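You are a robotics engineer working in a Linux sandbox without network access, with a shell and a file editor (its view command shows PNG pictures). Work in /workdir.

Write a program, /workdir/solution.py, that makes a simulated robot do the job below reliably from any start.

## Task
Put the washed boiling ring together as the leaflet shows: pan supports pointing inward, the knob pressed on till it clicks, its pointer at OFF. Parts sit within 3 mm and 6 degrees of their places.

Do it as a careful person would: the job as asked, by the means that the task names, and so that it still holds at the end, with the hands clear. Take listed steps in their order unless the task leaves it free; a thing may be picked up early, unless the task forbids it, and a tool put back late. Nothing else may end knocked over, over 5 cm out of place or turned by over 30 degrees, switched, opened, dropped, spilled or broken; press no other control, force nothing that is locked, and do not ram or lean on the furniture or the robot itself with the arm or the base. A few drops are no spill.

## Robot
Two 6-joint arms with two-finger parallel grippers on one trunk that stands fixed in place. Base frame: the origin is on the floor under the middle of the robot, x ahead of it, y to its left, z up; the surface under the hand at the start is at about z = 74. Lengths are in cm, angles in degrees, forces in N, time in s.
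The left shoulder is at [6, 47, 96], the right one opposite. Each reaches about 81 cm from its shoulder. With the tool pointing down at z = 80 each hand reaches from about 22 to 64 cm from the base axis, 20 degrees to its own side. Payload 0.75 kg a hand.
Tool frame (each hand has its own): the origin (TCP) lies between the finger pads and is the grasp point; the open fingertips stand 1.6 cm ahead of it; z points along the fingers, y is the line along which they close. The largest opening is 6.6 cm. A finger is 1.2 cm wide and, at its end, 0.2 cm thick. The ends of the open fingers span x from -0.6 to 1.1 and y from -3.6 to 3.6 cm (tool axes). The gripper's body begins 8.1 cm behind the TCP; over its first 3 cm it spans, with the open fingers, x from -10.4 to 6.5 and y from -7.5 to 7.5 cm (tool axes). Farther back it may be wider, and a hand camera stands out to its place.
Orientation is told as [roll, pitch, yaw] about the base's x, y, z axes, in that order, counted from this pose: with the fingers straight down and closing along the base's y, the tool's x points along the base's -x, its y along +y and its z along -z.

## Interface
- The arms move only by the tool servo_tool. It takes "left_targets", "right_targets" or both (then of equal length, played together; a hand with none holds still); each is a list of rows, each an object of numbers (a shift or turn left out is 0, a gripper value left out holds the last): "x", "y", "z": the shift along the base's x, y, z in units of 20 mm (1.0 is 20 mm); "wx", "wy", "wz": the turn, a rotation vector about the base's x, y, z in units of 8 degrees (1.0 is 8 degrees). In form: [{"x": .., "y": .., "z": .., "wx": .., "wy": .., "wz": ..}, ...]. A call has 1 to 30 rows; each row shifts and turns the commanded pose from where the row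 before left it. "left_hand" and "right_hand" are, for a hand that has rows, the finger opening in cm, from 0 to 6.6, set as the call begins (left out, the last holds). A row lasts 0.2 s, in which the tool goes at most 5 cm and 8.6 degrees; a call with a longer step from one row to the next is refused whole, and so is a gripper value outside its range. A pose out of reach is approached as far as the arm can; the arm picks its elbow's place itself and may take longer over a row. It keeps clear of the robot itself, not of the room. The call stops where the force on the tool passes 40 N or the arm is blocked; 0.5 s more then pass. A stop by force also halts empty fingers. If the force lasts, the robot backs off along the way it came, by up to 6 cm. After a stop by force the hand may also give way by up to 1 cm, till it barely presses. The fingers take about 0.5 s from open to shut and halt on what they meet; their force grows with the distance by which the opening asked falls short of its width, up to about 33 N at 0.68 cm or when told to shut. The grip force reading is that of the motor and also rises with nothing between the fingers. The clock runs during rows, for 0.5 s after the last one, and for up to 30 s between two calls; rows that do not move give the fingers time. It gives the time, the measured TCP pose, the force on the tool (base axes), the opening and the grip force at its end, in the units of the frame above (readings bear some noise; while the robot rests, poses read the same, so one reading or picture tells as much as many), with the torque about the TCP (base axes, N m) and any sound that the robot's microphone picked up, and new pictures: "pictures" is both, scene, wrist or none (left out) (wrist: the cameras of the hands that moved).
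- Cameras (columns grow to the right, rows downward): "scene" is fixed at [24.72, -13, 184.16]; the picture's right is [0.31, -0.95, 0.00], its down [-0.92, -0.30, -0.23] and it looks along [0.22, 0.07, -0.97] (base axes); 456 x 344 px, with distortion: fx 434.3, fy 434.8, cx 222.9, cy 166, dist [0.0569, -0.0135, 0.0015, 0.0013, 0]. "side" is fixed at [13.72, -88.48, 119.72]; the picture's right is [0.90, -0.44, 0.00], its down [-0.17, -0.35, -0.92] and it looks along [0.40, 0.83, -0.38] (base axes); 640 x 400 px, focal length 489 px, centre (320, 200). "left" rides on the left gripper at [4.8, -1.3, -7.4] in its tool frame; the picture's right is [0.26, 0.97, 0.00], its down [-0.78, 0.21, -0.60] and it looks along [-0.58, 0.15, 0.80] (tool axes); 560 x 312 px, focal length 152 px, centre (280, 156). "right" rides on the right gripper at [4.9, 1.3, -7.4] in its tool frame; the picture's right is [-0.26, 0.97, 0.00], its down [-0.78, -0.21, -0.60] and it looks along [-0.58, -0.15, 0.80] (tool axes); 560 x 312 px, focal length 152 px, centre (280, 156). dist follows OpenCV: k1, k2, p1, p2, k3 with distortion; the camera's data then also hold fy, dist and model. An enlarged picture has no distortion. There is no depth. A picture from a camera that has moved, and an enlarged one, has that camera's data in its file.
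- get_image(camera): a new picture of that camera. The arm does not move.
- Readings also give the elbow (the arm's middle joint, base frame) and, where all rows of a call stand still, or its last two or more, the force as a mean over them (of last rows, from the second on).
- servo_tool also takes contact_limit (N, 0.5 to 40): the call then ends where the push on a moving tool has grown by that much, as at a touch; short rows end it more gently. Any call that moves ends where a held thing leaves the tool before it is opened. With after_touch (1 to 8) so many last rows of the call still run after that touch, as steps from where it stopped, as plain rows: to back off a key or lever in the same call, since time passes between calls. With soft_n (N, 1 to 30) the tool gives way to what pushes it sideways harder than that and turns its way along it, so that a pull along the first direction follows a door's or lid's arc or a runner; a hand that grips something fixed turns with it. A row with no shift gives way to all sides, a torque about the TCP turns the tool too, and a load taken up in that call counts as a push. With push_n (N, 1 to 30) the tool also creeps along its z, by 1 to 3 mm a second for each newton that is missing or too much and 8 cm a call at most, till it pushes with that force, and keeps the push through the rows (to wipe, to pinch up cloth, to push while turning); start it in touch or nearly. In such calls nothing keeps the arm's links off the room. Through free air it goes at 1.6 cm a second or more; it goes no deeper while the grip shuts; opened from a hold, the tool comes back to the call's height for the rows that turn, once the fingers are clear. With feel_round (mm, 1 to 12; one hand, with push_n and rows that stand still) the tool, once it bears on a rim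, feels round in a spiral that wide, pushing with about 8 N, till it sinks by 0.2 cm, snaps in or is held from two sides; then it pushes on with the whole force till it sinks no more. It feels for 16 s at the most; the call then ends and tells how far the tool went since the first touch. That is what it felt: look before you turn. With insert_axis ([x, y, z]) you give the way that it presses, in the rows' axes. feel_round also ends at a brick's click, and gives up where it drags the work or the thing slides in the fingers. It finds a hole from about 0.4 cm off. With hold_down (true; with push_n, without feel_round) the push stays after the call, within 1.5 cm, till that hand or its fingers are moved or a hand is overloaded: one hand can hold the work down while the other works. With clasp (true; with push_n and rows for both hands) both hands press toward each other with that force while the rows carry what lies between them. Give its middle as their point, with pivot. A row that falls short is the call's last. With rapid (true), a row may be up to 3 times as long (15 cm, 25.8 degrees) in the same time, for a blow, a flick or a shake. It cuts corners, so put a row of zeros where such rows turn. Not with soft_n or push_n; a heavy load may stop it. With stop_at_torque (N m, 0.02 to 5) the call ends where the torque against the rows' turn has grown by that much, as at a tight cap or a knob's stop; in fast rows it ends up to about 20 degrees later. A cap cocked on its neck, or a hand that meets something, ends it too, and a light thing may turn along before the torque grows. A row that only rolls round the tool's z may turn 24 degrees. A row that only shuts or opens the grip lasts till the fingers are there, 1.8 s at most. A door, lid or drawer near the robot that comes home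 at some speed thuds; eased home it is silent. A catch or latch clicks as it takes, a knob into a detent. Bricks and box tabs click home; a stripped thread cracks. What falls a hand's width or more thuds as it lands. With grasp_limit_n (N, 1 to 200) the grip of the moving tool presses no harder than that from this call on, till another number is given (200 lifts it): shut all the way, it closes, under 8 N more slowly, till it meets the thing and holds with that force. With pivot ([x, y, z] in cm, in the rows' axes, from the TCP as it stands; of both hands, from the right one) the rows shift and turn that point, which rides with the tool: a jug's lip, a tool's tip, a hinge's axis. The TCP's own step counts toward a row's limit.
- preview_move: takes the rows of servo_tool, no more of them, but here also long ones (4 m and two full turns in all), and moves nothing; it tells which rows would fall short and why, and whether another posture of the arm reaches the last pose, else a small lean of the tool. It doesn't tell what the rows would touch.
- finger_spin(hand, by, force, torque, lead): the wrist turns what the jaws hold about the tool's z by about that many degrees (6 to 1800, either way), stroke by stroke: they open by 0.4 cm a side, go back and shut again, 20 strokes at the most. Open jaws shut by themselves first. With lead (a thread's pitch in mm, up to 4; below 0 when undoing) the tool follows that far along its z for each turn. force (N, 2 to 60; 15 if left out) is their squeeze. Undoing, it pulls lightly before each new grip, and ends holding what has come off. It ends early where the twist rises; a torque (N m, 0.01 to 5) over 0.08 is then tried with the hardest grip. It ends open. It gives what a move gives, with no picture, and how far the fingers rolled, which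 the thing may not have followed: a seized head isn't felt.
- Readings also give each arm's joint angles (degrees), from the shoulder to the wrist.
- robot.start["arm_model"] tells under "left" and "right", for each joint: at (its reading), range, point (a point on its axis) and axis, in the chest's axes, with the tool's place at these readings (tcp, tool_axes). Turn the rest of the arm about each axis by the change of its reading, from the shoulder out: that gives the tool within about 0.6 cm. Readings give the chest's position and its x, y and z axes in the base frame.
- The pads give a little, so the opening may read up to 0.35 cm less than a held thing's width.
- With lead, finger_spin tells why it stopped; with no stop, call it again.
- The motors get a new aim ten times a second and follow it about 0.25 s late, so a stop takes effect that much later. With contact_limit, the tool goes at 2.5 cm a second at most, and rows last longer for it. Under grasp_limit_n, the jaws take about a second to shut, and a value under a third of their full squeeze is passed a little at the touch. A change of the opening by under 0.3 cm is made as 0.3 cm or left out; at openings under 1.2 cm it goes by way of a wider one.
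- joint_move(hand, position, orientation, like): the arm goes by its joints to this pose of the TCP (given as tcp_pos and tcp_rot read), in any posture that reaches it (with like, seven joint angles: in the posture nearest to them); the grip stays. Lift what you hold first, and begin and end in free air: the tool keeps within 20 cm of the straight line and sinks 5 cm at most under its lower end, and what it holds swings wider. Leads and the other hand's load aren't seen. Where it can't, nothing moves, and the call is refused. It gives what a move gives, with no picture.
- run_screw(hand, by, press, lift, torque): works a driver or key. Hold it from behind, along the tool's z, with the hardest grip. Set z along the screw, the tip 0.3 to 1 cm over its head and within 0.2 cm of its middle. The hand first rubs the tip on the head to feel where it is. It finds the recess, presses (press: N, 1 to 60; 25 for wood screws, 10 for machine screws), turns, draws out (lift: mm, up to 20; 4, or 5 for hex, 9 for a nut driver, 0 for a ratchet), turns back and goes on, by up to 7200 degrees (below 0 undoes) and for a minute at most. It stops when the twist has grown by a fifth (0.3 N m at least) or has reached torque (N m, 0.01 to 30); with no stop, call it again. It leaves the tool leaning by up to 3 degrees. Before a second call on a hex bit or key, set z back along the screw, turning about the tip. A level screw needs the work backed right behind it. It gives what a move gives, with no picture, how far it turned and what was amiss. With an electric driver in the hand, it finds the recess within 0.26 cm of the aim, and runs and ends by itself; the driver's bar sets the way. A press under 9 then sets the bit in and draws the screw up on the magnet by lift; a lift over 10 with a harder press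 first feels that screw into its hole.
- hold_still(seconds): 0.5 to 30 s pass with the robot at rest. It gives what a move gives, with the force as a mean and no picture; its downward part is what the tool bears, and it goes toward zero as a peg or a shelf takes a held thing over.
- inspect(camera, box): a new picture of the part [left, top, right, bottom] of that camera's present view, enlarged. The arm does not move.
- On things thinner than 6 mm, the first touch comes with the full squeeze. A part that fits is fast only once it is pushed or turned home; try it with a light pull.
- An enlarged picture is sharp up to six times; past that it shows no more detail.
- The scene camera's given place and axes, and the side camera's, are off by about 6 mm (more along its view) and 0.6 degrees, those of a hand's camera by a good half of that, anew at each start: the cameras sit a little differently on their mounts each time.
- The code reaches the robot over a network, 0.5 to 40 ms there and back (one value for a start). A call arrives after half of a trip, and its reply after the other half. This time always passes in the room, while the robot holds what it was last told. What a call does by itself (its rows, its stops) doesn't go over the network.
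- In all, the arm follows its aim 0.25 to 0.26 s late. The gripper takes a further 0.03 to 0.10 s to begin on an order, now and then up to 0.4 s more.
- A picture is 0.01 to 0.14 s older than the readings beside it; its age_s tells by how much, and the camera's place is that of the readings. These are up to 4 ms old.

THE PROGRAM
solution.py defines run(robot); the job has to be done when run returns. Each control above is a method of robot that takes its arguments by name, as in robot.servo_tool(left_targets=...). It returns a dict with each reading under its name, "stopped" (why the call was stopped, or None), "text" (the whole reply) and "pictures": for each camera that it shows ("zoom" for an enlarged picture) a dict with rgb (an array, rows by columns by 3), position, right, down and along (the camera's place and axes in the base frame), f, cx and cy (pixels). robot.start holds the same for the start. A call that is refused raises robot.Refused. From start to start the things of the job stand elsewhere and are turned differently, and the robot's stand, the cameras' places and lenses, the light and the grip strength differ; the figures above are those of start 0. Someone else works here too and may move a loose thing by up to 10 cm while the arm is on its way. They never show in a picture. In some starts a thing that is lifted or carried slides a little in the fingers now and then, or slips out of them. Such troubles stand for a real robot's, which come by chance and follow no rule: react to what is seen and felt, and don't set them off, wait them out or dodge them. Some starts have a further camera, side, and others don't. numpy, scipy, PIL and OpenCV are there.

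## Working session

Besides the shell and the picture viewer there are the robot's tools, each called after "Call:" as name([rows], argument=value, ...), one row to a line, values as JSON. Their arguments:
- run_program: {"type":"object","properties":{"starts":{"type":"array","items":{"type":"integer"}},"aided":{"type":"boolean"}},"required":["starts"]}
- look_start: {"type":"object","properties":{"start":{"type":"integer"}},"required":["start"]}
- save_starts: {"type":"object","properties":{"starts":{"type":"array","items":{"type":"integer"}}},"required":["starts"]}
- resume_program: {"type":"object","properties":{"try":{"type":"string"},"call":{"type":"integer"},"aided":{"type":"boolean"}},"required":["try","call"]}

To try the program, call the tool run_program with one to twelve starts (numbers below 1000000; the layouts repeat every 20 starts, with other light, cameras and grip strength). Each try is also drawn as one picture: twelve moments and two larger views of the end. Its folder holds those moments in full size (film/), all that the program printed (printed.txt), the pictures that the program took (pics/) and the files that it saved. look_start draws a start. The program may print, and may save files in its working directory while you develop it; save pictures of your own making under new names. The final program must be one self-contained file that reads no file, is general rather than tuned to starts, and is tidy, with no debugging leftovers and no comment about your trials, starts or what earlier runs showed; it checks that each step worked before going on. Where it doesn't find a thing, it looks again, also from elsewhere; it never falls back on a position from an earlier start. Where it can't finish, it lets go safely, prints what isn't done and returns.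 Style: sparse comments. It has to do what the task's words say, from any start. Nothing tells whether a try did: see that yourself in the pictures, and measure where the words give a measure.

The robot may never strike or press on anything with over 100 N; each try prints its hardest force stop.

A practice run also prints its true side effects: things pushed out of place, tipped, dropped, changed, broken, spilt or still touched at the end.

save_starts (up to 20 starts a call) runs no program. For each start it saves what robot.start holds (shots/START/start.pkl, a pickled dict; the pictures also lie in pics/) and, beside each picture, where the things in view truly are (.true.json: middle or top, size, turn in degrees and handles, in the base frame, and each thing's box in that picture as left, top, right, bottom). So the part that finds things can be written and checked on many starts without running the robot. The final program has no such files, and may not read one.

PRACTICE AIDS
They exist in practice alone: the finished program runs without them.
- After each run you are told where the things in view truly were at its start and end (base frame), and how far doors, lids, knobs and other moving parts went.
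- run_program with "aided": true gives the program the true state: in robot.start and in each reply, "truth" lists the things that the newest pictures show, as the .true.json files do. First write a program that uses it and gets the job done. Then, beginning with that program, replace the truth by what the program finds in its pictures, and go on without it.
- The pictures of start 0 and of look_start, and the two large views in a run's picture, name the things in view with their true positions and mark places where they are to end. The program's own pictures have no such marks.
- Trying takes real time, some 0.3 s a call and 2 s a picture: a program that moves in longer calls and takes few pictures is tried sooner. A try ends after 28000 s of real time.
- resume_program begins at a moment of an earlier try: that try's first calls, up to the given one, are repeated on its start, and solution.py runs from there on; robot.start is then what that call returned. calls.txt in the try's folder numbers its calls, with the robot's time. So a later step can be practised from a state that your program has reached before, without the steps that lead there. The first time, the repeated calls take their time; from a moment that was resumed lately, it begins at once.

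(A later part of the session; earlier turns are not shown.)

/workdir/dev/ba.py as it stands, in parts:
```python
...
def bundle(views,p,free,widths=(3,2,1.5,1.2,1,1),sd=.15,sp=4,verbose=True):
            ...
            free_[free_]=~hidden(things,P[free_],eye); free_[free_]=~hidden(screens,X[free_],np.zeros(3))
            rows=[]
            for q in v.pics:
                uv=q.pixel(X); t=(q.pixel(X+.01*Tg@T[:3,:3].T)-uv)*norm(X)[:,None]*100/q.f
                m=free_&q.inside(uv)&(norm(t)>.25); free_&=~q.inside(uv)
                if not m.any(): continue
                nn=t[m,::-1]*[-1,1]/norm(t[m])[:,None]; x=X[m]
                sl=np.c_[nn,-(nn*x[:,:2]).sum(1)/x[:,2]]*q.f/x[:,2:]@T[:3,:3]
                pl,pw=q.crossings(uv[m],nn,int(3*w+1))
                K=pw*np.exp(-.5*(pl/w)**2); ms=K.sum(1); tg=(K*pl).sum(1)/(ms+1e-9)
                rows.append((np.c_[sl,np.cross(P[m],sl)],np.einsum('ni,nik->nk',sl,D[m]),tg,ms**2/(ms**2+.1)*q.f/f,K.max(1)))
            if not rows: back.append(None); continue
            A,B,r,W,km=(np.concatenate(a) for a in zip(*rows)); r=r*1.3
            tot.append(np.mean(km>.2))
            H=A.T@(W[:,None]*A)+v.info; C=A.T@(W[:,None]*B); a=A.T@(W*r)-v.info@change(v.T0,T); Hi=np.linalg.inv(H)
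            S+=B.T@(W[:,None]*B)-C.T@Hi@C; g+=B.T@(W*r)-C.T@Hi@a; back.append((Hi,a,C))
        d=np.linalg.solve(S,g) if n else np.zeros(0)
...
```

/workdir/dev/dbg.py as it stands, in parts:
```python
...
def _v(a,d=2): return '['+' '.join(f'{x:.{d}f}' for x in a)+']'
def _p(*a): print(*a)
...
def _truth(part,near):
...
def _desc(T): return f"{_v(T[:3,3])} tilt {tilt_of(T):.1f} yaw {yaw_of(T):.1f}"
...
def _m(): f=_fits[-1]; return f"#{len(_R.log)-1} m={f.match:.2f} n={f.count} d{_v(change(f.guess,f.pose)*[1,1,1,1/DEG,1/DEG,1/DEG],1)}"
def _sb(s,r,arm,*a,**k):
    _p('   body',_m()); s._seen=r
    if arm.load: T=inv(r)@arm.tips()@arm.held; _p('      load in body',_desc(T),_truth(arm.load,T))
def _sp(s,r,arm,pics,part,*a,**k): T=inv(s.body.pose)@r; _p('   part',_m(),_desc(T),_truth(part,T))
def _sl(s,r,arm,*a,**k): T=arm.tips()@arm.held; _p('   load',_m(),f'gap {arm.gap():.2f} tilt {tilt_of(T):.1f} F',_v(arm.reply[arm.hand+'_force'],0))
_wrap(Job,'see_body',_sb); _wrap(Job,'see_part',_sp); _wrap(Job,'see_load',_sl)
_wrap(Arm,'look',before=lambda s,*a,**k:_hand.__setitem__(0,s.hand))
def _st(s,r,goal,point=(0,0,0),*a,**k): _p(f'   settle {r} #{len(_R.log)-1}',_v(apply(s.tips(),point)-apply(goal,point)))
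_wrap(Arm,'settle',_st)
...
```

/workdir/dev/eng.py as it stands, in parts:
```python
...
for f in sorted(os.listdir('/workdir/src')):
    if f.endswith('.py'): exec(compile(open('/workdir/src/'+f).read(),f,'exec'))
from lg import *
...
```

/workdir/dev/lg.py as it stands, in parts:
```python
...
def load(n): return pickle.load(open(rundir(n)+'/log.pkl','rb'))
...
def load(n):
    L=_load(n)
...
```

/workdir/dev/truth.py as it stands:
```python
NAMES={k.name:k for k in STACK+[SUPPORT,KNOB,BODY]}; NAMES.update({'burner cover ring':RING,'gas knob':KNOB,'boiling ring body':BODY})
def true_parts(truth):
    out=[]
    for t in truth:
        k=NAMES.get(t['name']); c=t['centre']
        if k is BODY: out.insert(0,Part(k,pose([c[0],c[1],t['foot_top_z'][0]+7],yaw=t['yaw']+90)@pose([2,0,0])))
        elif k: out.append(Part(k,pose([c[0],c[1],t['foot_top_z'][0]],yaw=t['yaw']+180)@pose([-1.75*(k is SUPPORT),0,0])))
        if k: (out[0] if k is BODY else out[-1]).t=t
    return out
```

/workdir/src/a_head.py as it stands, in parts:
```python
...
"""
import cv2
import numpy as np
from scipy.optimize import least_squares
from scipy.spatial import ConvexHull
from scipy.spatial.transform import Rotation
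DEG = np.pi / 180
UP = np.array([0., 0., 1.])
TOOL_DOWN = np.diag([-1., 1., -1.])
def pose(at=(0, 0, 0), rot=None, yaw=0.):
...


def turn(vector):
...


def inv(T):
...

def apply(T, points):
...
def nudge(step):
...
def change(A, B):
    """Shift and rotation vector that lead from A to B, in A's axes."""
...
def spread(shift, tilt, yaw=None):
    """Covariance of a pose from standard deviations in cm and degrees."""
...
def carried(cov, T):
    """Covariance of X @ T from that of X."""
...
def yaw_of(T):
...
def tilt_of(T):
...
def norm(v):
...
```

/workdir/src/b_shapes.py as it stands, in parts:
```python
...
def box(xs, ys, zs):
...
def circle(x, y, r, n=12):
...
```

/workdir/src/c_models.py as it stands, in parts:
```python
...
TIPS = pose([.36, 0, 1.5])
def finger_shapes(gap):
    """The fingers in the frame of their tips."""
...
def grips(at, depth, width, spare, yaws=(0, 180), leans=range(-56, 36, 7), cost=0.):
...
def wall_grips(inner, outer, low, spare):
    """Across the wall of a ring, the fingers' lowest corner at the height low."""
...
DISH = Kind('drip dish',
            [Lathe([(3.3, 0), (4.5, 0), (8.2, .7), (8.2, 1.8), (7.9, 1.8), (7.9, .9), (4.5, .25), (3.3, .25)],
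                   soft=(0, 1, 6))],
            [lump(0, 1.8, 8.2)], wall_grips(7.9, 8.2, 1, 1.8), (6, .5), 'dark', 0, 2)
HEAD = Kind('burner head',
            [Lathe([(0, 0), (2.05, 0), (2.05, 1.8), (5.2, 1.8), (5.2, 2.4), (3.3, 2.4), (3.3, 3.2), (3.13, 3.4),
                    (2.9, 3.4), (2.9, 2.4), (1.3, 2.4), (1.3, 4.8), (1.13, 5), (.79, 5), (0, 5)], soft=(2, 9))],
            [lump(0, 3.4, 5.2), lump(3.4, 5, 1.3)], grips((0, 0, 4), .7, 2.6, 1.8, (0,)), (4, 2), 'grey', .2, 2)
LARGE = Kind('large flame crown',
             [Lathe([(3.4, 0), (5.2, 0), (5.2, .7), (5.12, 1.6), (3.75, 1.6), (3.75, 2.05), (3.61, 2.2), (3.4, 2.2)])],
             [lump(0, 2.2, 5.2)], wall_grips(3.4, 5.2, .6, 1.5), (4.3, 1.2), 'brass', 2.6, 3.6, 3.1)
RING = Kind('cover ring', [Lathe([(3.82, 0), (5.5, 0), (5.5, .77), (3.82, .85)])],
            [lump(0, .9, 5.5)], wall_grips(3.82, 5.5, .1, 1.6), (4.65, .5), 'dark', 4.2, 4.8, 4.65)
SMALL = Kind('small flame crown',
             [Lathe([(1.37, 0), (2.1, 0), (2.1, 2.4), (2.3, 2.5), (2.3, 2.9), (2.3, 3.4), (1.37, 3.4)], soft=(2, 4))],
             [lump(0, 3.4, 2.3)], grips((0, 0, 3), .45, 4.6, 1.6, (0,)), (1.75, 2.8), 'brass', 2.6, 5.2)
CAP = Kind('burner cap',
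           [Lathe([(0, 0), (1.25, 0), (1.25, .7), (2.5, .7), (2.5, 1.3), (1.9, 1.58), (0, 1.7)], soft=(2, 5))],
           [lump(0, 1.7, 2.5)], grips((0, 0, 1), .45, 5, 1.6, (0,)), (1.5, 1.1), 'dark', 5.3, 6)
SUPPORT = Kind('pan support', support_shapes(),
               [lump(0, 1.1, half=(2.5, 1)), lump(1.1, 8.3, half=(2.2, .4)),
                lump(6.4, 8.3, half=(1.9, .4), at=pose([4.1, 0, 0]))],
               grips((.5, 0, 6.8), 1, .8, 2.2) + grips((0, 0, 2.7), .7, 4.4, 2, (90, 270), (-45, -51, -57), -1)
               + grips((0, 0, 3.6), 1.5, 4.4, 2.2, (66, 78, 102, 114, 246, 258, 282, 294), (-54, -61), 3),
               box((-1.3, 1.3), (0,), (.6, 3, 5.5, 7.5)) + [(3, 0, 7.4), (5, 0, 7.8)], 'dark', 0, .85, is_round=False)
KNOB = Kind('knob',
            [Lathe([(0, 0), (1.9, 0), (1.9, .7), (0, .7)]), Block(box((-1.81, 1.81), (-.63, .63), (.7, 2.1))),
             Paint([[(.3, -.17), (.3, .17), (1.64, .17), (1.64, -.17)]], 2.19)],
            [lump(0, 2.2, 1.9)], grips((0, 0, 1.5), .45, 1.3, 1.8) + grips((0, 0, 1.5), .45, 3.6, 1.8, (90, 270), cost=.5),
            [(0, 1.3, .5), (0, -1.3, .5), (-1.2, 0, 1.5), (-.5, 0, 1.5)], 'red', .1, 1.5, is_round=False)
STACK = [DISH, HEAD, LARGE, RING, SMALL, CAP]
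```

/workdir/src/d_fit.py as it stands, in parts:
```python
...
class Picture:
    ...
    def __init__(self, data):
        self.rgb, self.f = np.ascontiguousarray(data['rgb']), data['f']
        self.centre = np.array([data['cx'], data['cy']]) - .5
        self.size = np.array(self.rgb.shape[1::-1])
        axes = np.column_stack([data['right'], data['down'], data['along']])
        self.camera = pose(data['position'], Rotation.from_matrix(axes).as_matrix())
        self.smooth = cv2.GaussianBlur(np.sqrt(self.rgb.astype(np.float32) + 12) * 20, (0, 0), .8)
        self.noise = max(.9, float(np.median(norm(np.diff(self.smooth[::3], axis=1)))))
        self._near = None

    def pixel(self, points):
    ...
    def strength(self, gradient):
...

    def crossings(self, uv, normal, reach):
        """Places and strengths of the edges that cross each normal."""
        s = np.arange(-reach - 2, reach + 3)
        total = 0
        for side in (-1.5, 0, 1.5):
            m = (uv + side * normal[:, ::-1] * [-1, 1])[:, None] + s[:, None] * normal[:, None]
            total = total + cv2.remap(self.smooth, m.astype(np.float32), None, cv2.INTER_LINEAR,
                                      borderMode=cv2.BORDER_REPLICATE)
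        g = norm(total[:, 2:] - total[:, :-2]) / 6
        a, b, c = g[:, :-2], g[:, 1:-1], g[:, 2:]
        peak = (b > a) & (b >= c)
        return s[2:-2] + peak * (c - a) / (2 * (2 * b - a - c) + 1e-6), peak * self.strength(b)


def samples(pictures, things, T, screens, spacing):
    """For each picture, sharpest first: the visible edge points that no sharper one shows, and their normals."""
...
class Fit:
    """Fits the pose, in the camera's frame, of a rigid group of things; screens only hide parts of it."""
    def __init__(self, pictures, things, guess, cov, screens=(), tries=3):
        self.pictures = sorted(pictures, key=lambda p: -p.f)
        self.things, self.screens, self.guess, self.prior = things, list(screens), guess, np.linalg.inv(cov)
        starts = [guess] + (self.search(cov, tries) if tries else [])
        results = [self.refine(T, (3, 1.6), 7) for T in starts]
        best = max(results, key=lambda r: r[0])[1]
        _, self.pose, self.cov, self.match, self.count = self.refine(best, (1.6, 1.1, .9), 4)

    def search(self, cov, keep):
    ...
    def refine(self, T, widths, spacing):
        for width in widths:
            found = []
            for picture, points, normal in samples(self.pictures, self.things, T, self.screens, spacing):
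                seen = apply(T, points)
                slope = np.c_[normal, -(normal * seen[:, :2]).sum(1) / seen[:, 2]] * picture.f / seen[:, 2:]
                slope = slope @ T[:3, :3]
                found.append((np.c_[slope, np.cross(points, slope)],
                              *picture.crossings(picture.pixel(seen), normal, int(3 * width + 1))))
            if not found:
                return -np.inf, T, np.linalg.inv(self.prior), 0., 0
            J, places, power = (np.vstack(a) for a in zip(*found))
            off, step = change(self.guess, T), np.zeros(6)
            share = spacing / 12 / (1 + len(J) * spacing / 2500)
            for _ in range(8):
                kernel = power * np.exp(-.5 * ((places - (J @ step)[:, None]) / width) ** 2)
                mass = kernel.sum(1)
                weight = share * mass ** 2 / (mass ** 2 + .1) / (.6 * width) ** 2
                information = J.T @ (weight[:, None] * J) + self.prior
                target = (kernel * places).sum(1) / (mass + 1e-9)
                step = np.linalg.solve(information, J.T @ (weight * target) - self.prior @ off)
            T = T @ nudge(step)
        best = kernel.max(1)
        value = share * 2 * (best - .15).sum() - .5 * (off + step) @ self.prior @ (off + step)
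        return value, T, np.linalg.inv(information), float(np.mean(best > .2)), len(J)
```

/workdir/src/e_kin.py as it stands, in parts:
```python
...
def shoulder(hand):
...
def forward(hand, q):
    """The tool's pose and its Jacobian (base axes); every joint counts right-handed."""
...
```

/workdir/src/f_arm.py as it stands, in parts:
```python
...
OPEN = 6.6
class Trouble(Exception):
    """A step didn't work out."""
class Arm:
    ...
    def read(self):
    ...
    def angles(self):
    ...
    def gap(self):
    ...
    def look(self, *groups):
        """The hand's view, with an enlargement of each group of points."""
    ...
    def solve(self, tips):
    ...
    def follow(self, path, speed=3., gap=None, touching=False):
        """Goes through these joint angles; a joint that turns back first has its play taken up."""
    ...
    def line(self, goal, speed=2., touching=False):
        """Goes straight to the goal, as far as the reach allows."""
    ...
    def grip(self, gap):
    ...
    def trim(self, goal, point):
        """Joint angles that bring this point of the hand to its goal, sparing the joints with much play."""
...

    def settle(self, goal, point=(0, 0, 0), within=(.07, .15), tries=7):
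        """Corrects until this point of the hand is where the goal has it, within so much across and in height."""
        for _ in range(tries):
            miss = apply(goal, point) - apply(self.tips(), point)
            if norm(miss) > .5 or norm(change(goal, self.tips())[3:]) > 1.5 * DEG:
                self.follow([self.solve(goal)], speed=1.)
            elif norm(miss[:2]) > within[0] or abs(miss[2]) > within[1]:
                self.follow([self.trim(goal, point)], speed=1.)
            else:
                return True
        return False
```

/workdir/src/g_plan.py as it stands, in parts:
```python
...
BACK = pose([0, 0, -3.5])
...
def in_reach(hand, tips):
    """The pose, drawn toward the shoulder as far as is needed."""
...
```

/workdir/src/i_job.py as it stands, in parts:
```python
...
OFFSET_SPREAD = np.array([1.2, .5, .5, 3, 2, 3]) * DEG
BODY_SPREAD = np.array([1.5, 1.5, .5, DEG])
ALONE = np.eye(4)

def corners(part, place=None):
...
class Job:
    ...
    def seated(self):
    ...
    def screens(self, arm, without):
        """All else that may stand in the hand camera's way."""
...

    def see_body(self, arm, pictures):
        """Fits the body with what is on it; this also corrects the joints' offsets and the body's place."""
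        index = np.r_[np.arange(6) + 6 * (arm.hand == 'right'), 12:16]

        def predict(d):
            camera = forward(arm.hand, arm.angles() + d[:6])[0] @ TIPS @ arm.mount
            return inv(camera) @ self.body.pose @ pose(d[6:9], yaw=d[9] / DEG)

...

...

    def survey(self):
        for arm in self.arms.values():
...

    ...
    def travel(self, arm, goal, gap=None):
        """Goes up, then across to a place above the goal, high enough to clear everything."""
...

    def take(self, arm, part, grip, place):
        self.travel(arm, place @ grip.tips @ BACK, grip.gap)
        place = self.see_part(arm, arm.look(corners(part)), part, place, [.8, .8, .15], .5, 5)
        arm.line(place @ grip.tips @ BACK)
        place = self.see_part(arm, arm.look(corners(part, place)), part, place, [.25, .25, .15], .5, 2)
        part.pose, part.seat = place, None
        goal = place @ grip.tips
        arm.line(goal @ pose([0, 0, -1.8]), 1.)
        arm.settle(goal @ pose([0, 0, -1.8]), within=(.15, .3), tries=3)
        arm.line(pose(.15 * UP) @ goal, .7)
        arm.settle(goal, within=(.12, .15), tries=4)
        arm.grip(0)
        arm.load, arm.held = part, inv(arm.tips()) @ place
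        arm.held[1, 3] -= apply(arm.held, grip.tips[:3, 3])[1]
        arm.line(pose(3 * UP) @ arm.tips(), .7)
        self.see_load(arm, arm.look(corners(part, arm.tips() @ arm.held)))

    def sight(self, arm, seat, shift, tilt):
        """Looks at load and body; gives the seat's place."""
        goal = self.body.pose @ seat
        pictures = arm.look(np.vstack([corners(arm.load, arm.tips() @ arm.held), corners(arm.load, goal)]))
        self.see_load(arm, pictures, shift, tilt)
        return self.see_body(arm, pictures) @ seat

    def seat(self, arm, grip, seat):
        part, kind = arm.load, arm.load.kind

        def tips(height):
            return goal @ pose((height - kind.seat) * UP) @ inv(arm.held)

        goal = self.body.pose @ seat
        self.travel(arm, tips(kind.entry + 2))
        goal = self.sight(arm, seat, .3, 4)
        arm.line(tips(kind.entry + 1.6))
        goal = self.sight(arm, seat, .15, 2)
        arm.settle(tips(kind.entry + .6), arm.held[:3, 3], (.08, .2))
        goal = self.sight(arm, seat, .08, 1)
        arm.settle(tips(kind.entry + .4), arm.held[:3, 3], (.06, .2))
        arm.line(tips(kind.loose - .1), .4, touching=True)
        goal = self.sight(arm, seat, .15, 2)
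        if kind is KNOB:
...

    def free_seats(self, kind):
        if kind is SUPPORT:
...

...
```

View /workdir/v/a.png

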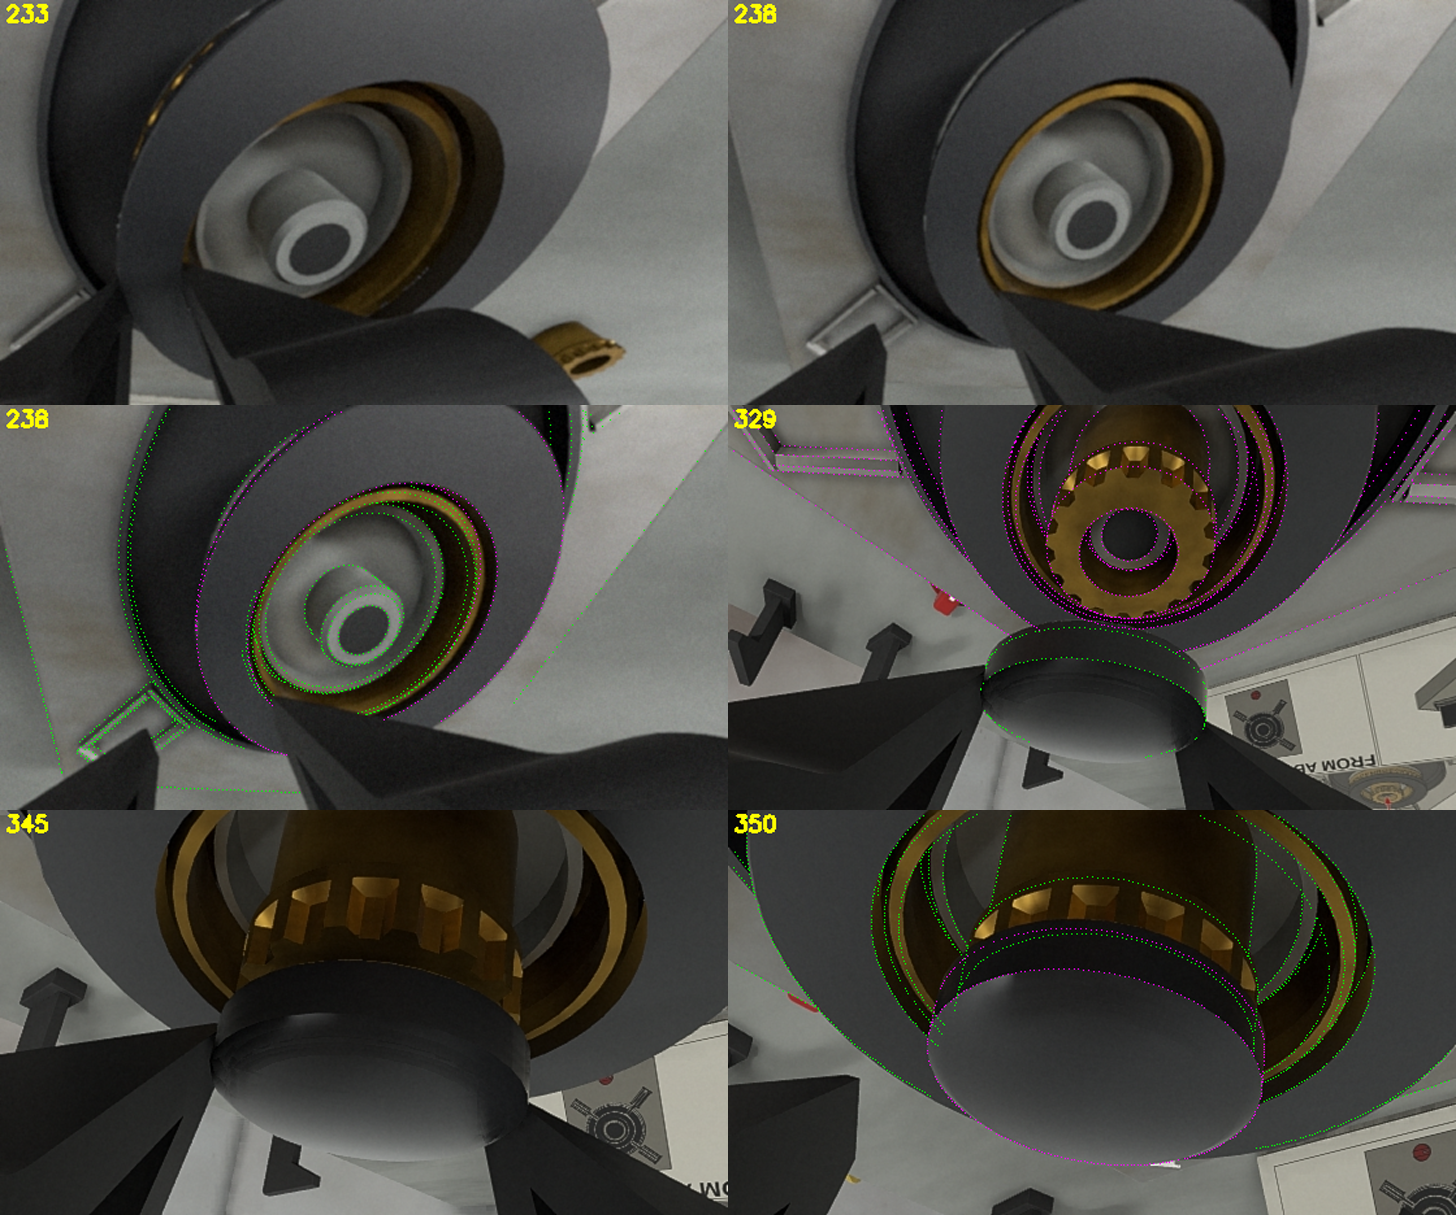

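```bash
cd /workdir; python - <<'E'
import re
def sub(f,*pairs):
    s=open('/workdir/src/'+f).read()
    for a,b in zip(pairs[::2],pairs[1::2]):
        assert s.count(a)==1,(f,a,s.count(a)); s=s.replace(a,b)
    open('/workdir/src/'+f,'w').write(s)
open('/workdir/dev/sub.py','w').write('''def sub(f,*pairs):
    f=f if f[0]=='/' else '/workdir/src/'+f
    s=open(f).read()
    for a,b in zip(pairs[::2],pairs[1::2]):
        assert s.count(a)==1,(f,a,s.count(a)); s=s.replace(a,b)
    open(f,'w').write(s)
def between(f,a,b,new):
    f=f if f[0]=='/' else '/workdir/src/'+f
    s=open(f).read(); i=s.index(a); j=s.index(b,i) if b else len(s)
    open(f,'w').write(s[:i]+new+s[j:])
''')
exec(open('/workdir/dev/sub.py').read())
sub('d_fit.py',
"        self._near = None\n","        self._near, self.usable = None, np.ones(self.rgb.shape[:2], np.float32)\n",
'''    def crossings(self, uv, normal, reach):
        """Places and strengths of the edges that cross each normal."""
''','''    def without(self, things, screens):
        """A copy in which the edges of these things, posed in the camera's frame, don't count."""
        rest = copy.copy(self)
        rest.usable = self.usable.copy()
        for _, points, _ in samples([self], things, np.eye(4), screens, 2):
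            for u, v in self.pixel(points).round().astype(int).tolist():
                cv2.circle(rest.usable, (u, v), 2, 0, -1)
        return rest

    def crossings(self, uv, normal, reach):
        """Places and strengths of the edges that cross each normal, and which points are of use."""
''',
'''        return s[2:-2] + peak * (c - a) / (2 * (2 * b - a - c) + 1e-6), peak * self.strength(b)
''','''        usable = cv2.remap(self.usable, (uv[:, None] + s[2:-2, None] * normal[:, None]).astype(np.float32), None,
                           cv2.INTER_NEAREST)
        return (s[2:-2] + peak * (c - a) / (2 * (2 * b - a - c) + 1e-6), peak * self.strength(b) * usable,
                usable[:, reach] > 0)
''',
"        _, self.pose, self.cov, self.match, self.count = self.refine(best, (1.6, 1.1, .9), 4)\n",
"        _, self.pose, self.cov, hits = self.refine(best, (1.6, 1.1, .9), 4)\n        self.count = len(hits)\n        self.match, self.quality = (hits > .2).sum() / (len(hits) + 1), hits.sum() / (len(hits) + 1)\n",
"np.linalg.inv(self.prior), 0., 0\n","np.linalg.inv(self.prior), np.zeros(0)\n",
"J, places, power = (np.vstack(a) for a in zip(*found))","J, places, power, usable = (np.concatenate(a) for a in zip(*found))",
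"best = kernel.max(1)\n","best = kernel.max(1)[usable]\n",
"np.linalg.inv(information), float(np.mean(best > .2)), len(J)","np.linalg.inv(information), best")
sub('a_head.py',"import cv2\n","import copy\n\nimport cv2\n","from scipy.optimize import least_squares\n","")
sub('/workdir/dev/ba.py',"pl,pw=q.crossings","pl,pw,_=q.crossings")
between('f_arm.py','    def settle(self',None,'''    def swing(self, point):
        """How this point of the hand moves for each radian of the shoulder's lifting joint."""
        return np.cross(forward(self.hand, self.angles())[1][3:, 1], apply(self.tips(), point) - shoulder(self.hand))

    def settle(self, goal, point=(0, 0, 0), above=0., within=(.07, .15), tries=7):
        """Brings this point of the hand onto the arc on which the shoulder alone lowers it to its goal."""
        for attempt in range(tries + 1):
            way = self.swing(point)
            height = (apply(self.tips(), point) - apply(goal, point))[2] - above
            aim = pose(way / way[2] * (above + (height if abs(height) < within[1] else 0))) @ goal
            miss = apply(aim, point) - apply(self.tips(), point)
            far = norm(miss) > .5 or norm(change(aim, self.tips())[3:]) > 1.5 * DEG
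            if not far and norm(miss) < within[0] * (1 + attempt / 10):
                return True
            if attempt < tries:
                self.follow([self.solve(aim) if far else self.trim(aim, point)], speed=1.)
        return False

    def dip(self, point, level):
        """Lowers this point of the hand to a level by the shoulder alone, which keeps it on its course."""
        step = (level - apply(self.tips(), point)[2]) / self.swing(point)[2] * np.eye(6)[1]
        self.follow([self.angles() + step * t for t in (.33, .67, 1)], touching=True)
''')
sub('c_models.py',
"(4, 2), 'grey', .2, 2)","(4, 2), 'grey', .4, 2)",
"'brass', 2.6, 3.6, 3.1)","'brass', 2.8, 3.8, 3.3)",
"wall_grips(3.82, 5.5, .1, 1.6), (4.65, .5), 'dark', 4.2, 4.8, 4.65)","wall_grips(3.82, 5.5, .25, 1.6), (4.65, .5), 'dark', 4.42, 5, 4.75)",
"'brass', 2.6, 5.2)","'brass', 2.8, 5.4)",
"(1.25, .7), (2.5, .7), (2.5, 1.3), (1.9, 1.58), (0, 1.7)]","(1.25, .65), (2.5, .65), (2.5, 1.45), (1.9, 1.62), (0, 1.7)]",
"grips((0, 0, 1), .45, 5, 1.6, (0,)), (1.5, 1.1), 'dark', 5.3, 6)","grips((0, 0, 1), .55, 5, 1.6, (0,)), (1.5, 1.1), 'dark', 5.55, 6.2)",
"STACK = [DISH, HEAD, LARGE, RING, SMALL, CAP]\n","""STACK = [DISH, HEAD, LARGE, RING, SMALL, CAP]

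for each in SUPPORT.grips:
    # From over the nose the hand's camera can't see the foot.
    each.cost += (each.width < 1) * 1.2 * np.exp(-((apply(each.tips, (4.4, 0, -8.9))[0] - 2.5) / 4.5) ** 2)
""")
between('i_job.py','    def see_body(self','    def survey(self','''    def observe(self, arm, pictures, group, place, own):
        """Fits things at a place that is unsure by own; what is seen also corrects the offsets and the body's place."""
        index, on_body = np.r_[np.arange(6) + 6 * (arm.hand == 'right'), 12:16], group[0].seat is not None

        def predict(d):
            camera = forward(arm.hand, arm.angles() + d[:6])[0] @ TIPS @ arm.mount
            return inv(camera) @ (place @ pose(d[6:9], yaw=d[9] / DEG) if on_body else pose(d[8] * UP) @ place)

        guess, H = predict(np.zeros(10)), np.zeros((6, 16))
        H[:, index] = np.transpose([change(guess, predict(d)) / 1e-4 for d in np.eye(10) * 1e-4])
        self.cov[index, index] += DRIFT ** 2
        cov = H @ self.cov @ H.T + carried(spread(.1, .25), inv(arm.tips()) @ place) + own
        fit = Fit(pictures, [(p.kind.shapes, p.seat if on_body else ALONE) for p in group], guess, cov,
                  self.screens(arm, group))
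        if fit.match < .5 or fit.count < 20:
            raise Trouble(f'the {group[0].kind.name} is not where it was')
        gain = self.cov @ H.T @ np.linalg.inv(cov)
        d = gain @ change(guess, fit.pose)
        self.cov -= gain @ (cov - fit.cov) @ gain.T
        for i, each in enumerate(self.arms.values()):
            each.offsets = each.offsets + d[6 * i:6 * i + 6]
        self.body.pose = self.body.pose @ pose(d[12:15], yaw=d[15] / DEG)
        for part in self.parts:
            part.pose = pose(d[14] * UP) @ part.pose if part.seat is None else self.body.pose @ part.seat
        return arm.camera() @ fit.pose

    def see_body(self, arm, pictures):
        return self.observe(arm, pictures, self.seated(), self.body.pose, 0)

    def see_part(self, arm, pictures, part, place, shift, tilt, yaw):
        own = spread(shift, tilt, .01 if part.kind.is_round else yaw)
        part.pose = self.observe(arm, pictures, [part], place, own)
        return part.pose

    def see_load(self, arm, pictures, body=None, fresh=False):
        """Finds the load in the hand; unless it is freshly taken, only a clearly better fit counts as a slide."""
        kind, guess = arm.load.kind, inv(arm.mount) @ arm.held
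        if body is not None:
            behind = [(p.kind.shapes, inv(arm.camera()) @ body @ p.seat) for p in self.seated()]
            pictures = [p.without(behind, [arm.fingers(), (kind.shapes, guess)]) for p in pictures]

        def fitted(shift, tilt, tries):
            cov = carried(spread([shift, shift / 3, shift], [tilt / 3, tilt], tilt / 3), pose([0, 0, .5]) @ arm.held)
            return Fit(pictures, [(kind.shapes, ALONE)], guess, cov, [arm.fingers()], tries)

        fit, slid = fitted(.15, 2, 2) if fresh else fitted(.04, .4, 0), fitted(.4, 6, 3)
        if slid.quality > fit.quality + .05:
            fit = slid
        if fit.match < .45 or fit.count < 15:
            raise Trouble(f'the {kind.name} is not in the hand as it was')
        held = arm.mount @ fit.pose
        arm.held = held @ pose(yaw=-yaw_of(inv(arm.held) @ held) if kind.is_round else 0)

    def calibrate(self, arm):
        """Looks at the body from three sides, and finds the fingertips in these pictures."""
        toward = self.body.pose[:3, 3] - shoulder(arm.hand)
        bearing, views, found = np.arctan2(toward[1], toward[0]) / DEG, [], []
        fingers = inv(arm.mount)
        for swing, lean, roll, back in ((0, 10, 0, 12), (25, 30, 40, 8), (-25, 25, -40, 6)):
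            T = (pose(self.body.pose[:3, 3] + 13 * UP, yaw=bearing + swing)
                 @ pose([-back, 0, 0], turn([0, -lean * DEG, 0]) @ turn(UP * roll * DEG) @ TOOL_DOWN))
            self.travel(arm, in_reach(arm.hand, T), OPEN)
            pictures = arm.look(apply(arm.tips(), box((-1, 1), (-4, 4), (-3, 0))))
            views.append((arm.reply, pictures))
            found.append(change(fingers, Fit(pictures, [(finger_shapes(OPEN), ALONE)], fingers,
                                             carried(spread([.25, .25, .45], .3), fingers)).pose))
        arm.mount = inv(fingers @ nudge(np.median(found, 0)))
        for arm.reply, pictures in views:
            self.see_body(arm, pictures)

''')
sub('i_job.py',"BODY_SPREAD = np.array([1.5, 1.5, .5, DEG])\n","BODY_SPREAD = np.array([1.5, 1.5, .3, DEG])\nDRIFT = np.r_[[.05 * DEG] * 6, .02, .02, .005, .05 * DEG]\n")
between('i_job.py','    def take(self','    def free_seats','''    def take(self, arm, part, grip, place):
        self.travel(arm, place @ grip.tips @ BACK, grip.gap)
        place = self.see_part(arm, arm.look(corners(part)), part, place, [.8, .8, .12], .4, 5)
        arm.line(place @ grip.tips @ BACK)
        place = self.see_part(arm, arm.look(corners(part)), part, place, [.25, .25, .2], .8, 2)
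        goal = place @ grip.tips
        arm.line(goal @ pose([0, 0, -1.8]), 1.)
        arm.settle(goal @ pose([0, 0, -1.8]), within=(.15, .3), tries=3)
        arm.line(pose(.15 * UP) @ goal, .7)
        arm.settle(goal, within=(.12, .12), tries=4)
        arm.grip(0)
        arm.load, arm.held = part, inv(arm.tips()) @ place
        arm.held[1, 3] -= apply(arm.held, grip.tips[:3, 3])[1]
        arm.line(pose(3 * UP) @ arm.tips(), .7)
        self.see_load(arm, arm.look(corners(part, arm.tips() @ arm.held)), fresh=True)

    def sight(self, arm, seat):
        """Looks at body and load; gives the seat's place."""
        pictures = arm.look(np.vstack([corners(arm.load, T) for T in (arm.tips() @ arm.held, self.body.pose @ seat)]))
        body = self.see_body(arm, pictures)
        self.see_load(arm, pictures, body)
        return body @ seat

    def seat(self, arm, grip, seat):
        part, kind = arm.load, arm.load.kind

        def tips(height):
            return goal @ pose((height - kind.seat) * UP) @ inv(arm.held)

        def height():
            return (inv(goal) @ arm.tips() @ arm.held)[2, 3] + kind.seat

        goal = self.body.pose @ seat
        self.travel(arm, tips(kind.entry + 2))
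        goal = self.sight(arm, seat)
        for attempt in range(4):
            arm.line(tips(kind.entry + 1.2), 1.5)
            goal = self.sight(arm, seat)
            arm.settle(tips(kind.entry), arm.held[:3, 3], .5, (.1, .25), 4)
            goal = self.sight(arm, seat)
            arm.settle(tips(kind.entry), arm.held[:3, 3], .45, (.05, .28))
            arm.dip(arm.held[:3, 3], goal[2, 3] - kind.seat + max(kind.entry - .8, kind.loose - .15))
            if kind.loose + .1 < height() < kind.entry - .25:
                arm.line(tips(kind.loose - .2), .4, touching=True)
            goal = self.sight(arm, seat)
            if kind is KNOB:
                for extra in (.4, .8, 1.2, 1.6):
                    arm.line(tips(kind.seat - extra), .3, touching=True)
                    goal = self.sight(arm, seat)
                break
            if height() < kind.loose + .35:
                break
        self.release(arm, grip)
        pictures = arm.look(corners(part, goal))
        part.pose = goal
        body = self.see_body(arm, pictures)
        place = self.see_part(arm, pictures, part, body @ seat, [.3, .3, .4], 3, 3)
        part.seat = inv(self.see_body(arm, pictures)) @ place

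    def release(self, arm, grip):
        arm.load.pose = arm.tips() @ arm.held
        arm.grip(grip.gap)
        arm.load = None
        arm.line(pose(.5 * UP) @ arm.tips() @ BACK, .8)

    def lay_down(self, arm, grip, place):
        part = arm.load
        self.travel(arm, pose(2 * UP) @ place @ inv(arm.held))
        arm.line(pose(2 * UP) @ place @ inv(arm.held))
        self.see_load(arm, arm.look(corners(part, arm.tips() @ arm.held)))
        arm.settle(place @ inv(arm.held), arm.held[:3, 3], .7, (.3, .3), 3)
        arm.dip(arm.held[:3, 3], place[2, 3] - .2)
        self.release(arm, grip)
        part.pose = place

''')
sub('/workdir/dev/dbg.py',"def _st(s,r,goal,point=(0,0,0),*a,**k): _p(f'   settle {r} #{len(_R.log)-1}',_v(apply(s.tips(),point)-apply(goal,point)))","def _st(s,r,goal,point=(0,0,0),*a,**k): r or _p(f'   settle {r} #{len(_R.log)-1}',_v(apply(s.tips(),point)-apply(goal,point)))\n_wrap(Arm,'dip',lambda s,r,point,level:_p(f'   dip #{len(_R.log)-1} short {apply(s.tips(),point)[2]-level:.2f} F',_v(s.reply[s.hand+'_force'],0)))",
"""def _sb(s,r,arm,*a,**k):
    _p('   body',_m()); s._seen=r
    if arm.load: T=inv(r)@arm.tips()@arm.held; _p('      load in body',_desc(T),_truth(arm.load,T))
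""","""def _sb(s,r,arm,*a,**k):
    _p('   body',_m()); s._seen=r
""",
"""def _sl(s,r,arm,*a,**k): T=arm.tips()@arm.held; _p('   load',_m(),f'gap {arm.gap():.2f} tilt {tilt_of(T):.1f} F',_v(arm.reply[arm.hand+'_force'],0))
""","""def _sl(s,r,arm,pics,body=None,**k):
    T=inv(s.body.pose if body is None else body)@arm.tips()@arm.held; a,b=_fits[-2:]
    _p(f'   load q {a.quality:.2f}/{b.quality:.2f}',_m() if b.quality>a.quality+.05 else f'm={a.match:.2f} n={a.count}',f'gap {arm.gap():.2f}',_desc(T),_truth(arm.load,T))
""")
E
dev/mk.sh rec.py truth.py dbg.py; python -c "import solution"
```

```text
(no output)
```

Call:
run_program(starts=[0,1,2,3], aided=true)

```text
start 0: the program ran to its end; ended at 115 s after 54 calls; force stops 0; side effects: none; picture: runs/016_start0/film.png
truly, at the start (base frame, cm): boiling ring body middle [44.8, -9.1, 78.5], turned -89.0 degrees; pan support middle [28.4, -41.1, 78.1], turned -100.0 degrees; pan support middle [38.0, -41.7, 78.1], turned -81.0 degrees; pan support middle [47.1, -38.2, 78.1], turned -98.0 degrees; pan support middle [67.6, -39.5, 78.1], turned -84.0 degrees; drip dish middle [37.2, 25.7, 74.9], turned -109.0 degrees; burner head middle [57.1, 15.7, 76.5], turned -91.0 degrees; large flame crown middle [33.5, -29.4, 75.1], turned -89.0 degrees; burner cover ring middle [58.0, -31.0, 74.4], turned -86.0 degrees; small flame crown middle [59.5, 26.3, 75.7], turned -118.0 degrees; burner cap middle [68.3, 26.9, 74.8], turned -84.0 degrees; gas knob middle [47.7, -28.0, 75.1], turned -88.0 degrees
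truly, at the end (base frame, cm): boiling ring body middle [44.8, -9.1, 78.5], turned -89.0 degrees; pan support middle [28.4, -41.1, 78.1], turned -100.0 degrees; pan support middle [38.0, -41.7, 78.1], turned -81.0 degrees; pan support middle [47.1, -38.2, 78.1], turned -98.0 degrees; pan support middle [67.6, -39.5, 78.1], turned -84.0 degrees; drip dish middle [37.5, 17.6, 74.9], turned -109.0 degrees; burner head middle [57.1, 15.7, 76.5], turned -91.0 degrees; large flame crown middle [33.5, -29.4, 75.1], turned -89.0 degrees; burner cover ring middle [58.0, -31.0, 74.4], turned -86.0 degrees; small flame crown middle [59.5, 26.3, 75.7], turned -118.0 degrees; burner cap middle [68.3, 26.9, 74.8], turned -84.0 degrees; gas knob middle [47.7, -28.0, 75.1], turned -88.0 degrees
, line 1222, in g
    try: r=f(s,*a,**k)
           ~^^^^^^^^^^
  File "solution.py", line 984, in see_part
    part.pose = self.observe(arm, pictures, [part], place, own)
                ~~~~~~~~~~~~^^^^^^^^^^^^^^^^^^^^^^^^^^^^^^^^^^^
  File "solution.py", line 968, in observe
    raise Trouble(f'the {group[0].kind.name} is not where it was')
<run_path>.Trouble: the drip dish is not where it was
 cpu 21

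start 1: the program ran to its end; ended at 717 s after 538 calls; force stops 0; side effects: none; picture: runs/016_start1/film.png
truly, at the start (base frame, cm): boiling ring body middle [47.4, 10.6, 78.5], turned -89.0 degrees; pan support middle [33.5, -20.6, 78.1], turned -104.0 degrees; pan support middle [39.9, -20.7, 78.1], turned -80.0 degrees; pan support middle [47.6, -19.4, 78.1], turned -102.0 degrees; pan support middle [65.4, -12.6, 78.1], turned -70.0 degrees; drip dish middle [34.3, 38.8, 74.9], turned 122.0 degrees; burner head middle [54.2, 33.8, 76.5], turned -93.0 degrees; large flame crown middle [35.7, -9.8, 75.1], turned -90.0 degrees; burner cover ring middle [56.5, -10.0, 74.4], turned -90.0 degrees; small flame crown middle [58.1, 45.3, 75.7], turned 67.0 degrees; burner cap middle [68.9, 32.9, 74.8], turned -126.0 degrees; gas knob middle [45.0, -8.8, 75.1], turned -71.0 degrees
truly, at the end (base frame, cm): boiling ring body middle [47.4, 10.6, 78.5], turned -89.0 degrees; pan support middle [56.5, 3.6, 85.1], turned -44.0 degrees; pan support middle [42.2, 17.6, 85.1], turned 136.0 degrees; pan support middle [42.5, 3.4, 85.1], turned -134.0 degrees; pan support middle [72.1, -16.7, 74.7], turned -128.0 degrees; drip dish middle [49.3, 10.7, 81.9], turned 148.0 degrees; burner head middle [49.4, 10.7, 83.9], turned -119.0 degrees; large flame crown middle [49.4, 10.8, 84.9], turned -88.0 degrees; burner cover ring middle [49.3, 10.9, 85.8], turned -129.0 degrees; small flame crown middle [49.3, 10.7, 85.5], turned 29.0 degrees; burner cap middle [49.3, 10.7, 87.4], turned -165.0 degrees; gas knob middle [45.0, -8.8, 75.1], turned -71.0 degrees; boiling ring leaflet middle [85.7, 3.9, 87.3], turned -82.0 degrees
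eed, gap)
    ~~~~~~~~~^^^^^^^^^^^^^^^^^^^^^^^^^^^^^^
  File "solution.py", line 1222, in g
    try: r=f(s,*a,**k)
           ~^^^^^^^^^^
  File "solution.py", line 610, in send
    raise Trouble(f"the {self.hand} arm stopped: {self.reply['stopped']}")
<run_path>.Trouble: the right arm stopped: stopped in row 6 (right hand): the held thing left the tool; the commanded pose is now the measured one
 cpu 71

start 2: the program ran to its end; ended at 182 s after 118 calls; force stops 0; side effects: none; picture: runs/016_start2/film.png
truly, at the start (base frame, cm): boiling ring body middle [50.1, 1.6, 78.5], turned -93.0 degrees; pan support middle [28.1, -31.9, 78.1], turned -96.0 degrees; pan support middle [37.6, -31.3, 78.1], turned -86.0 degrees; pan support middle [46.4, -31.7, 78.1], turned -114.0 degrees; pan support middle [63.9, -31.0, 78.1], turned -116.0 degrees; drip dish middle [33.9, 26.8, 74.9], turned -170.0 degrees; burner head middle [63.6, 24.0, 76.5], turned -177.0 degrees; large flame crown middle [35.4, -20.1, 75.1], turned -89.0 degrees; burner cover ring middle [56.5, -20.0, 74.4], turned -90.0 degrees; small flame crown middle [53.9, 35.1, 75.7], turned -153.0 degrees; burner cap middle [67.8, 35.6, 74.8], turned 140.0 degrees; gas knob middle [44.5, -17.1, 75.1], turned -90.0 degrees
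truly, at the end (base frame, cm): boiling ring body middle [50.1, 1.6, 78.5], turned -93.0 degrees; pan support middle [28.1, -31.9, 78.1], turned -96.0 degrees; pan support middle [37.6, -31.3, 78.1], turned -86.0 degrees; pan support middle [46.4, -31.7, 78.1], turned -114.0 degrees; pan support middle [63.9, -31.0, 78.1], turned -116.0 degrees; drip dish middle [52.1, 1.5, 81.9], turned -84.0 degrees; burner head middle [62.3, 27.5, 76.5], turned 177.0 degrees; large flame crown middle [35.4, -20.1, 75.1], turned -89.0 degrees; burner cover ring middle [56.5, -20.0, 74.4], turned -90.0 degrees; small flame crown middle [53.9, 35.1, 75.7], turned -153.0 degrees; burner cap middle [67.8, 35.6, 74.8], turned 140.0 degrees; gas knob middle [44.5, -17.1, 75.1], turned -90.0 degrees; boiling ring leaflet middle [82.3, 6.9, 87.3], turned -91.0 degrees; black tray middle [88.0, 53.0, 75.2], turned -90.0 degrees; red tea towel middle [88.9, 54.7, 76.9], its own corners [[85.9, 53.6, 74.5], [86.8, 41.9, 74.8], [84.5, 58.2, 78.5], [84.0, 71.2, 76.3]], 19% lying open
speed, gap)
    ~~~~~~~~~^^^^^^^^^^^^^^^^^^^^^^^^^^^^^^
  File "solution.py", line 1222, in g
    try: r=f(s,*a,**k)
           ~^^^^^^^^^^
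  File "solution.py", line 610, in send
    raise Trouble(f"the {self.hand} arm stopped: {self.reply['stopped']}")
<run_path>.Trouble: the left arm stopped: stopped in row 9 (left hand): the held thing left the tool; the commanded pose is now the measured one
 cpu 26

start 3: the program ran to its end; ended at 245 s after 162 calls; force stops 0; side effects: none; picture: runs/016_start3/film.png
truly, at the start (base frame, cm): boiling ring body middle [50.4, 2.3, 78.5], turned -88.0 degrees; pan support middle [33.1, -31.4, 78.1], turned -100.0 degrees; pan support middle [38.8, -31.6, 78.1], turned -93.0 degrees; pan support middle [51.2, -31.7, 78.1], turned -84.0 degrees; pan support middle [68.7, -28.2, 78.1], turned -56.0 degrees; drip dish middle [35.4, 37.7, 74.9], turned 18.0 degrees; burner head middle [54.2, 24.5, 76.5], turned -87.0 degrees; large flame crown middle [35.9, -18.3, 75.1], turned 1.0 degrees; burner cover ring middle [57.8, -18.6, 74.4], turned -86.0 degrees; small flame crown middle [54.6, 35.7, 75.7], turned 149.0 degrees; burner cap middle [65.6, 30.4, 74.8], turned -110.0 degrees; gas knob middle [46.9, -15.3, 75.1], turned -76.0 degrees
truly, at the end (base frame, cm): boiling ring body middle [50.4, 2.3, 78.5], turned -88.0 degrees; pan support middle [33.1, -31.4, 78.1], turned -100.0 degrees; pan support middle [38.8, -31.6, 78.1], turned -93.0 degrees; pan support middle [51.2, -31.7, 78.1], turned -84.0 degrees; pan support middle [68.7, -28.2, 78.1], turned -56.0 degrees; drip dish middle [52.4, 2.3, 81.9], turned 100.0 degrees; burner head middle [52.5, 2.4, 83.9], turned -65.0 degrees; large flame crown middle [35.9, -18.3, 75.1], turned 1.0 degrees; burner cover ring middle [57.8, -18.6, 74.4], turned -86.0 degrees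; small flame crown middle [54.6, 35.7, 75.7], turned 149.0 degrees; burner cap middle [65.6, 30.4, 74.8], turned -110.0 degrees; gas knob middle [46.9, -15.3, 75.1], turned -76.0 degrees
orners(part, arm.tips() @ arm.held)), fresh=True)
    ~~~~~~~~~~~~~^^^^^^^^^^^^^^^^^^^^^^^^^^^^^^^^^^^^^^^^^^^^^^^^^^^^^^^^^^^^^^^^^
  File "solution.py", line 1222, in g
    try: r=f(s,*a,**k)
           ~^^^^^^^^^^
  File "solution.py", line 1002, in see_load
    raise Trouble(f'the {kind.name} is not in the hand as it was')
<run_path>.Trouble: the large flame crown is not in the hand as it was
 cpu 29
```

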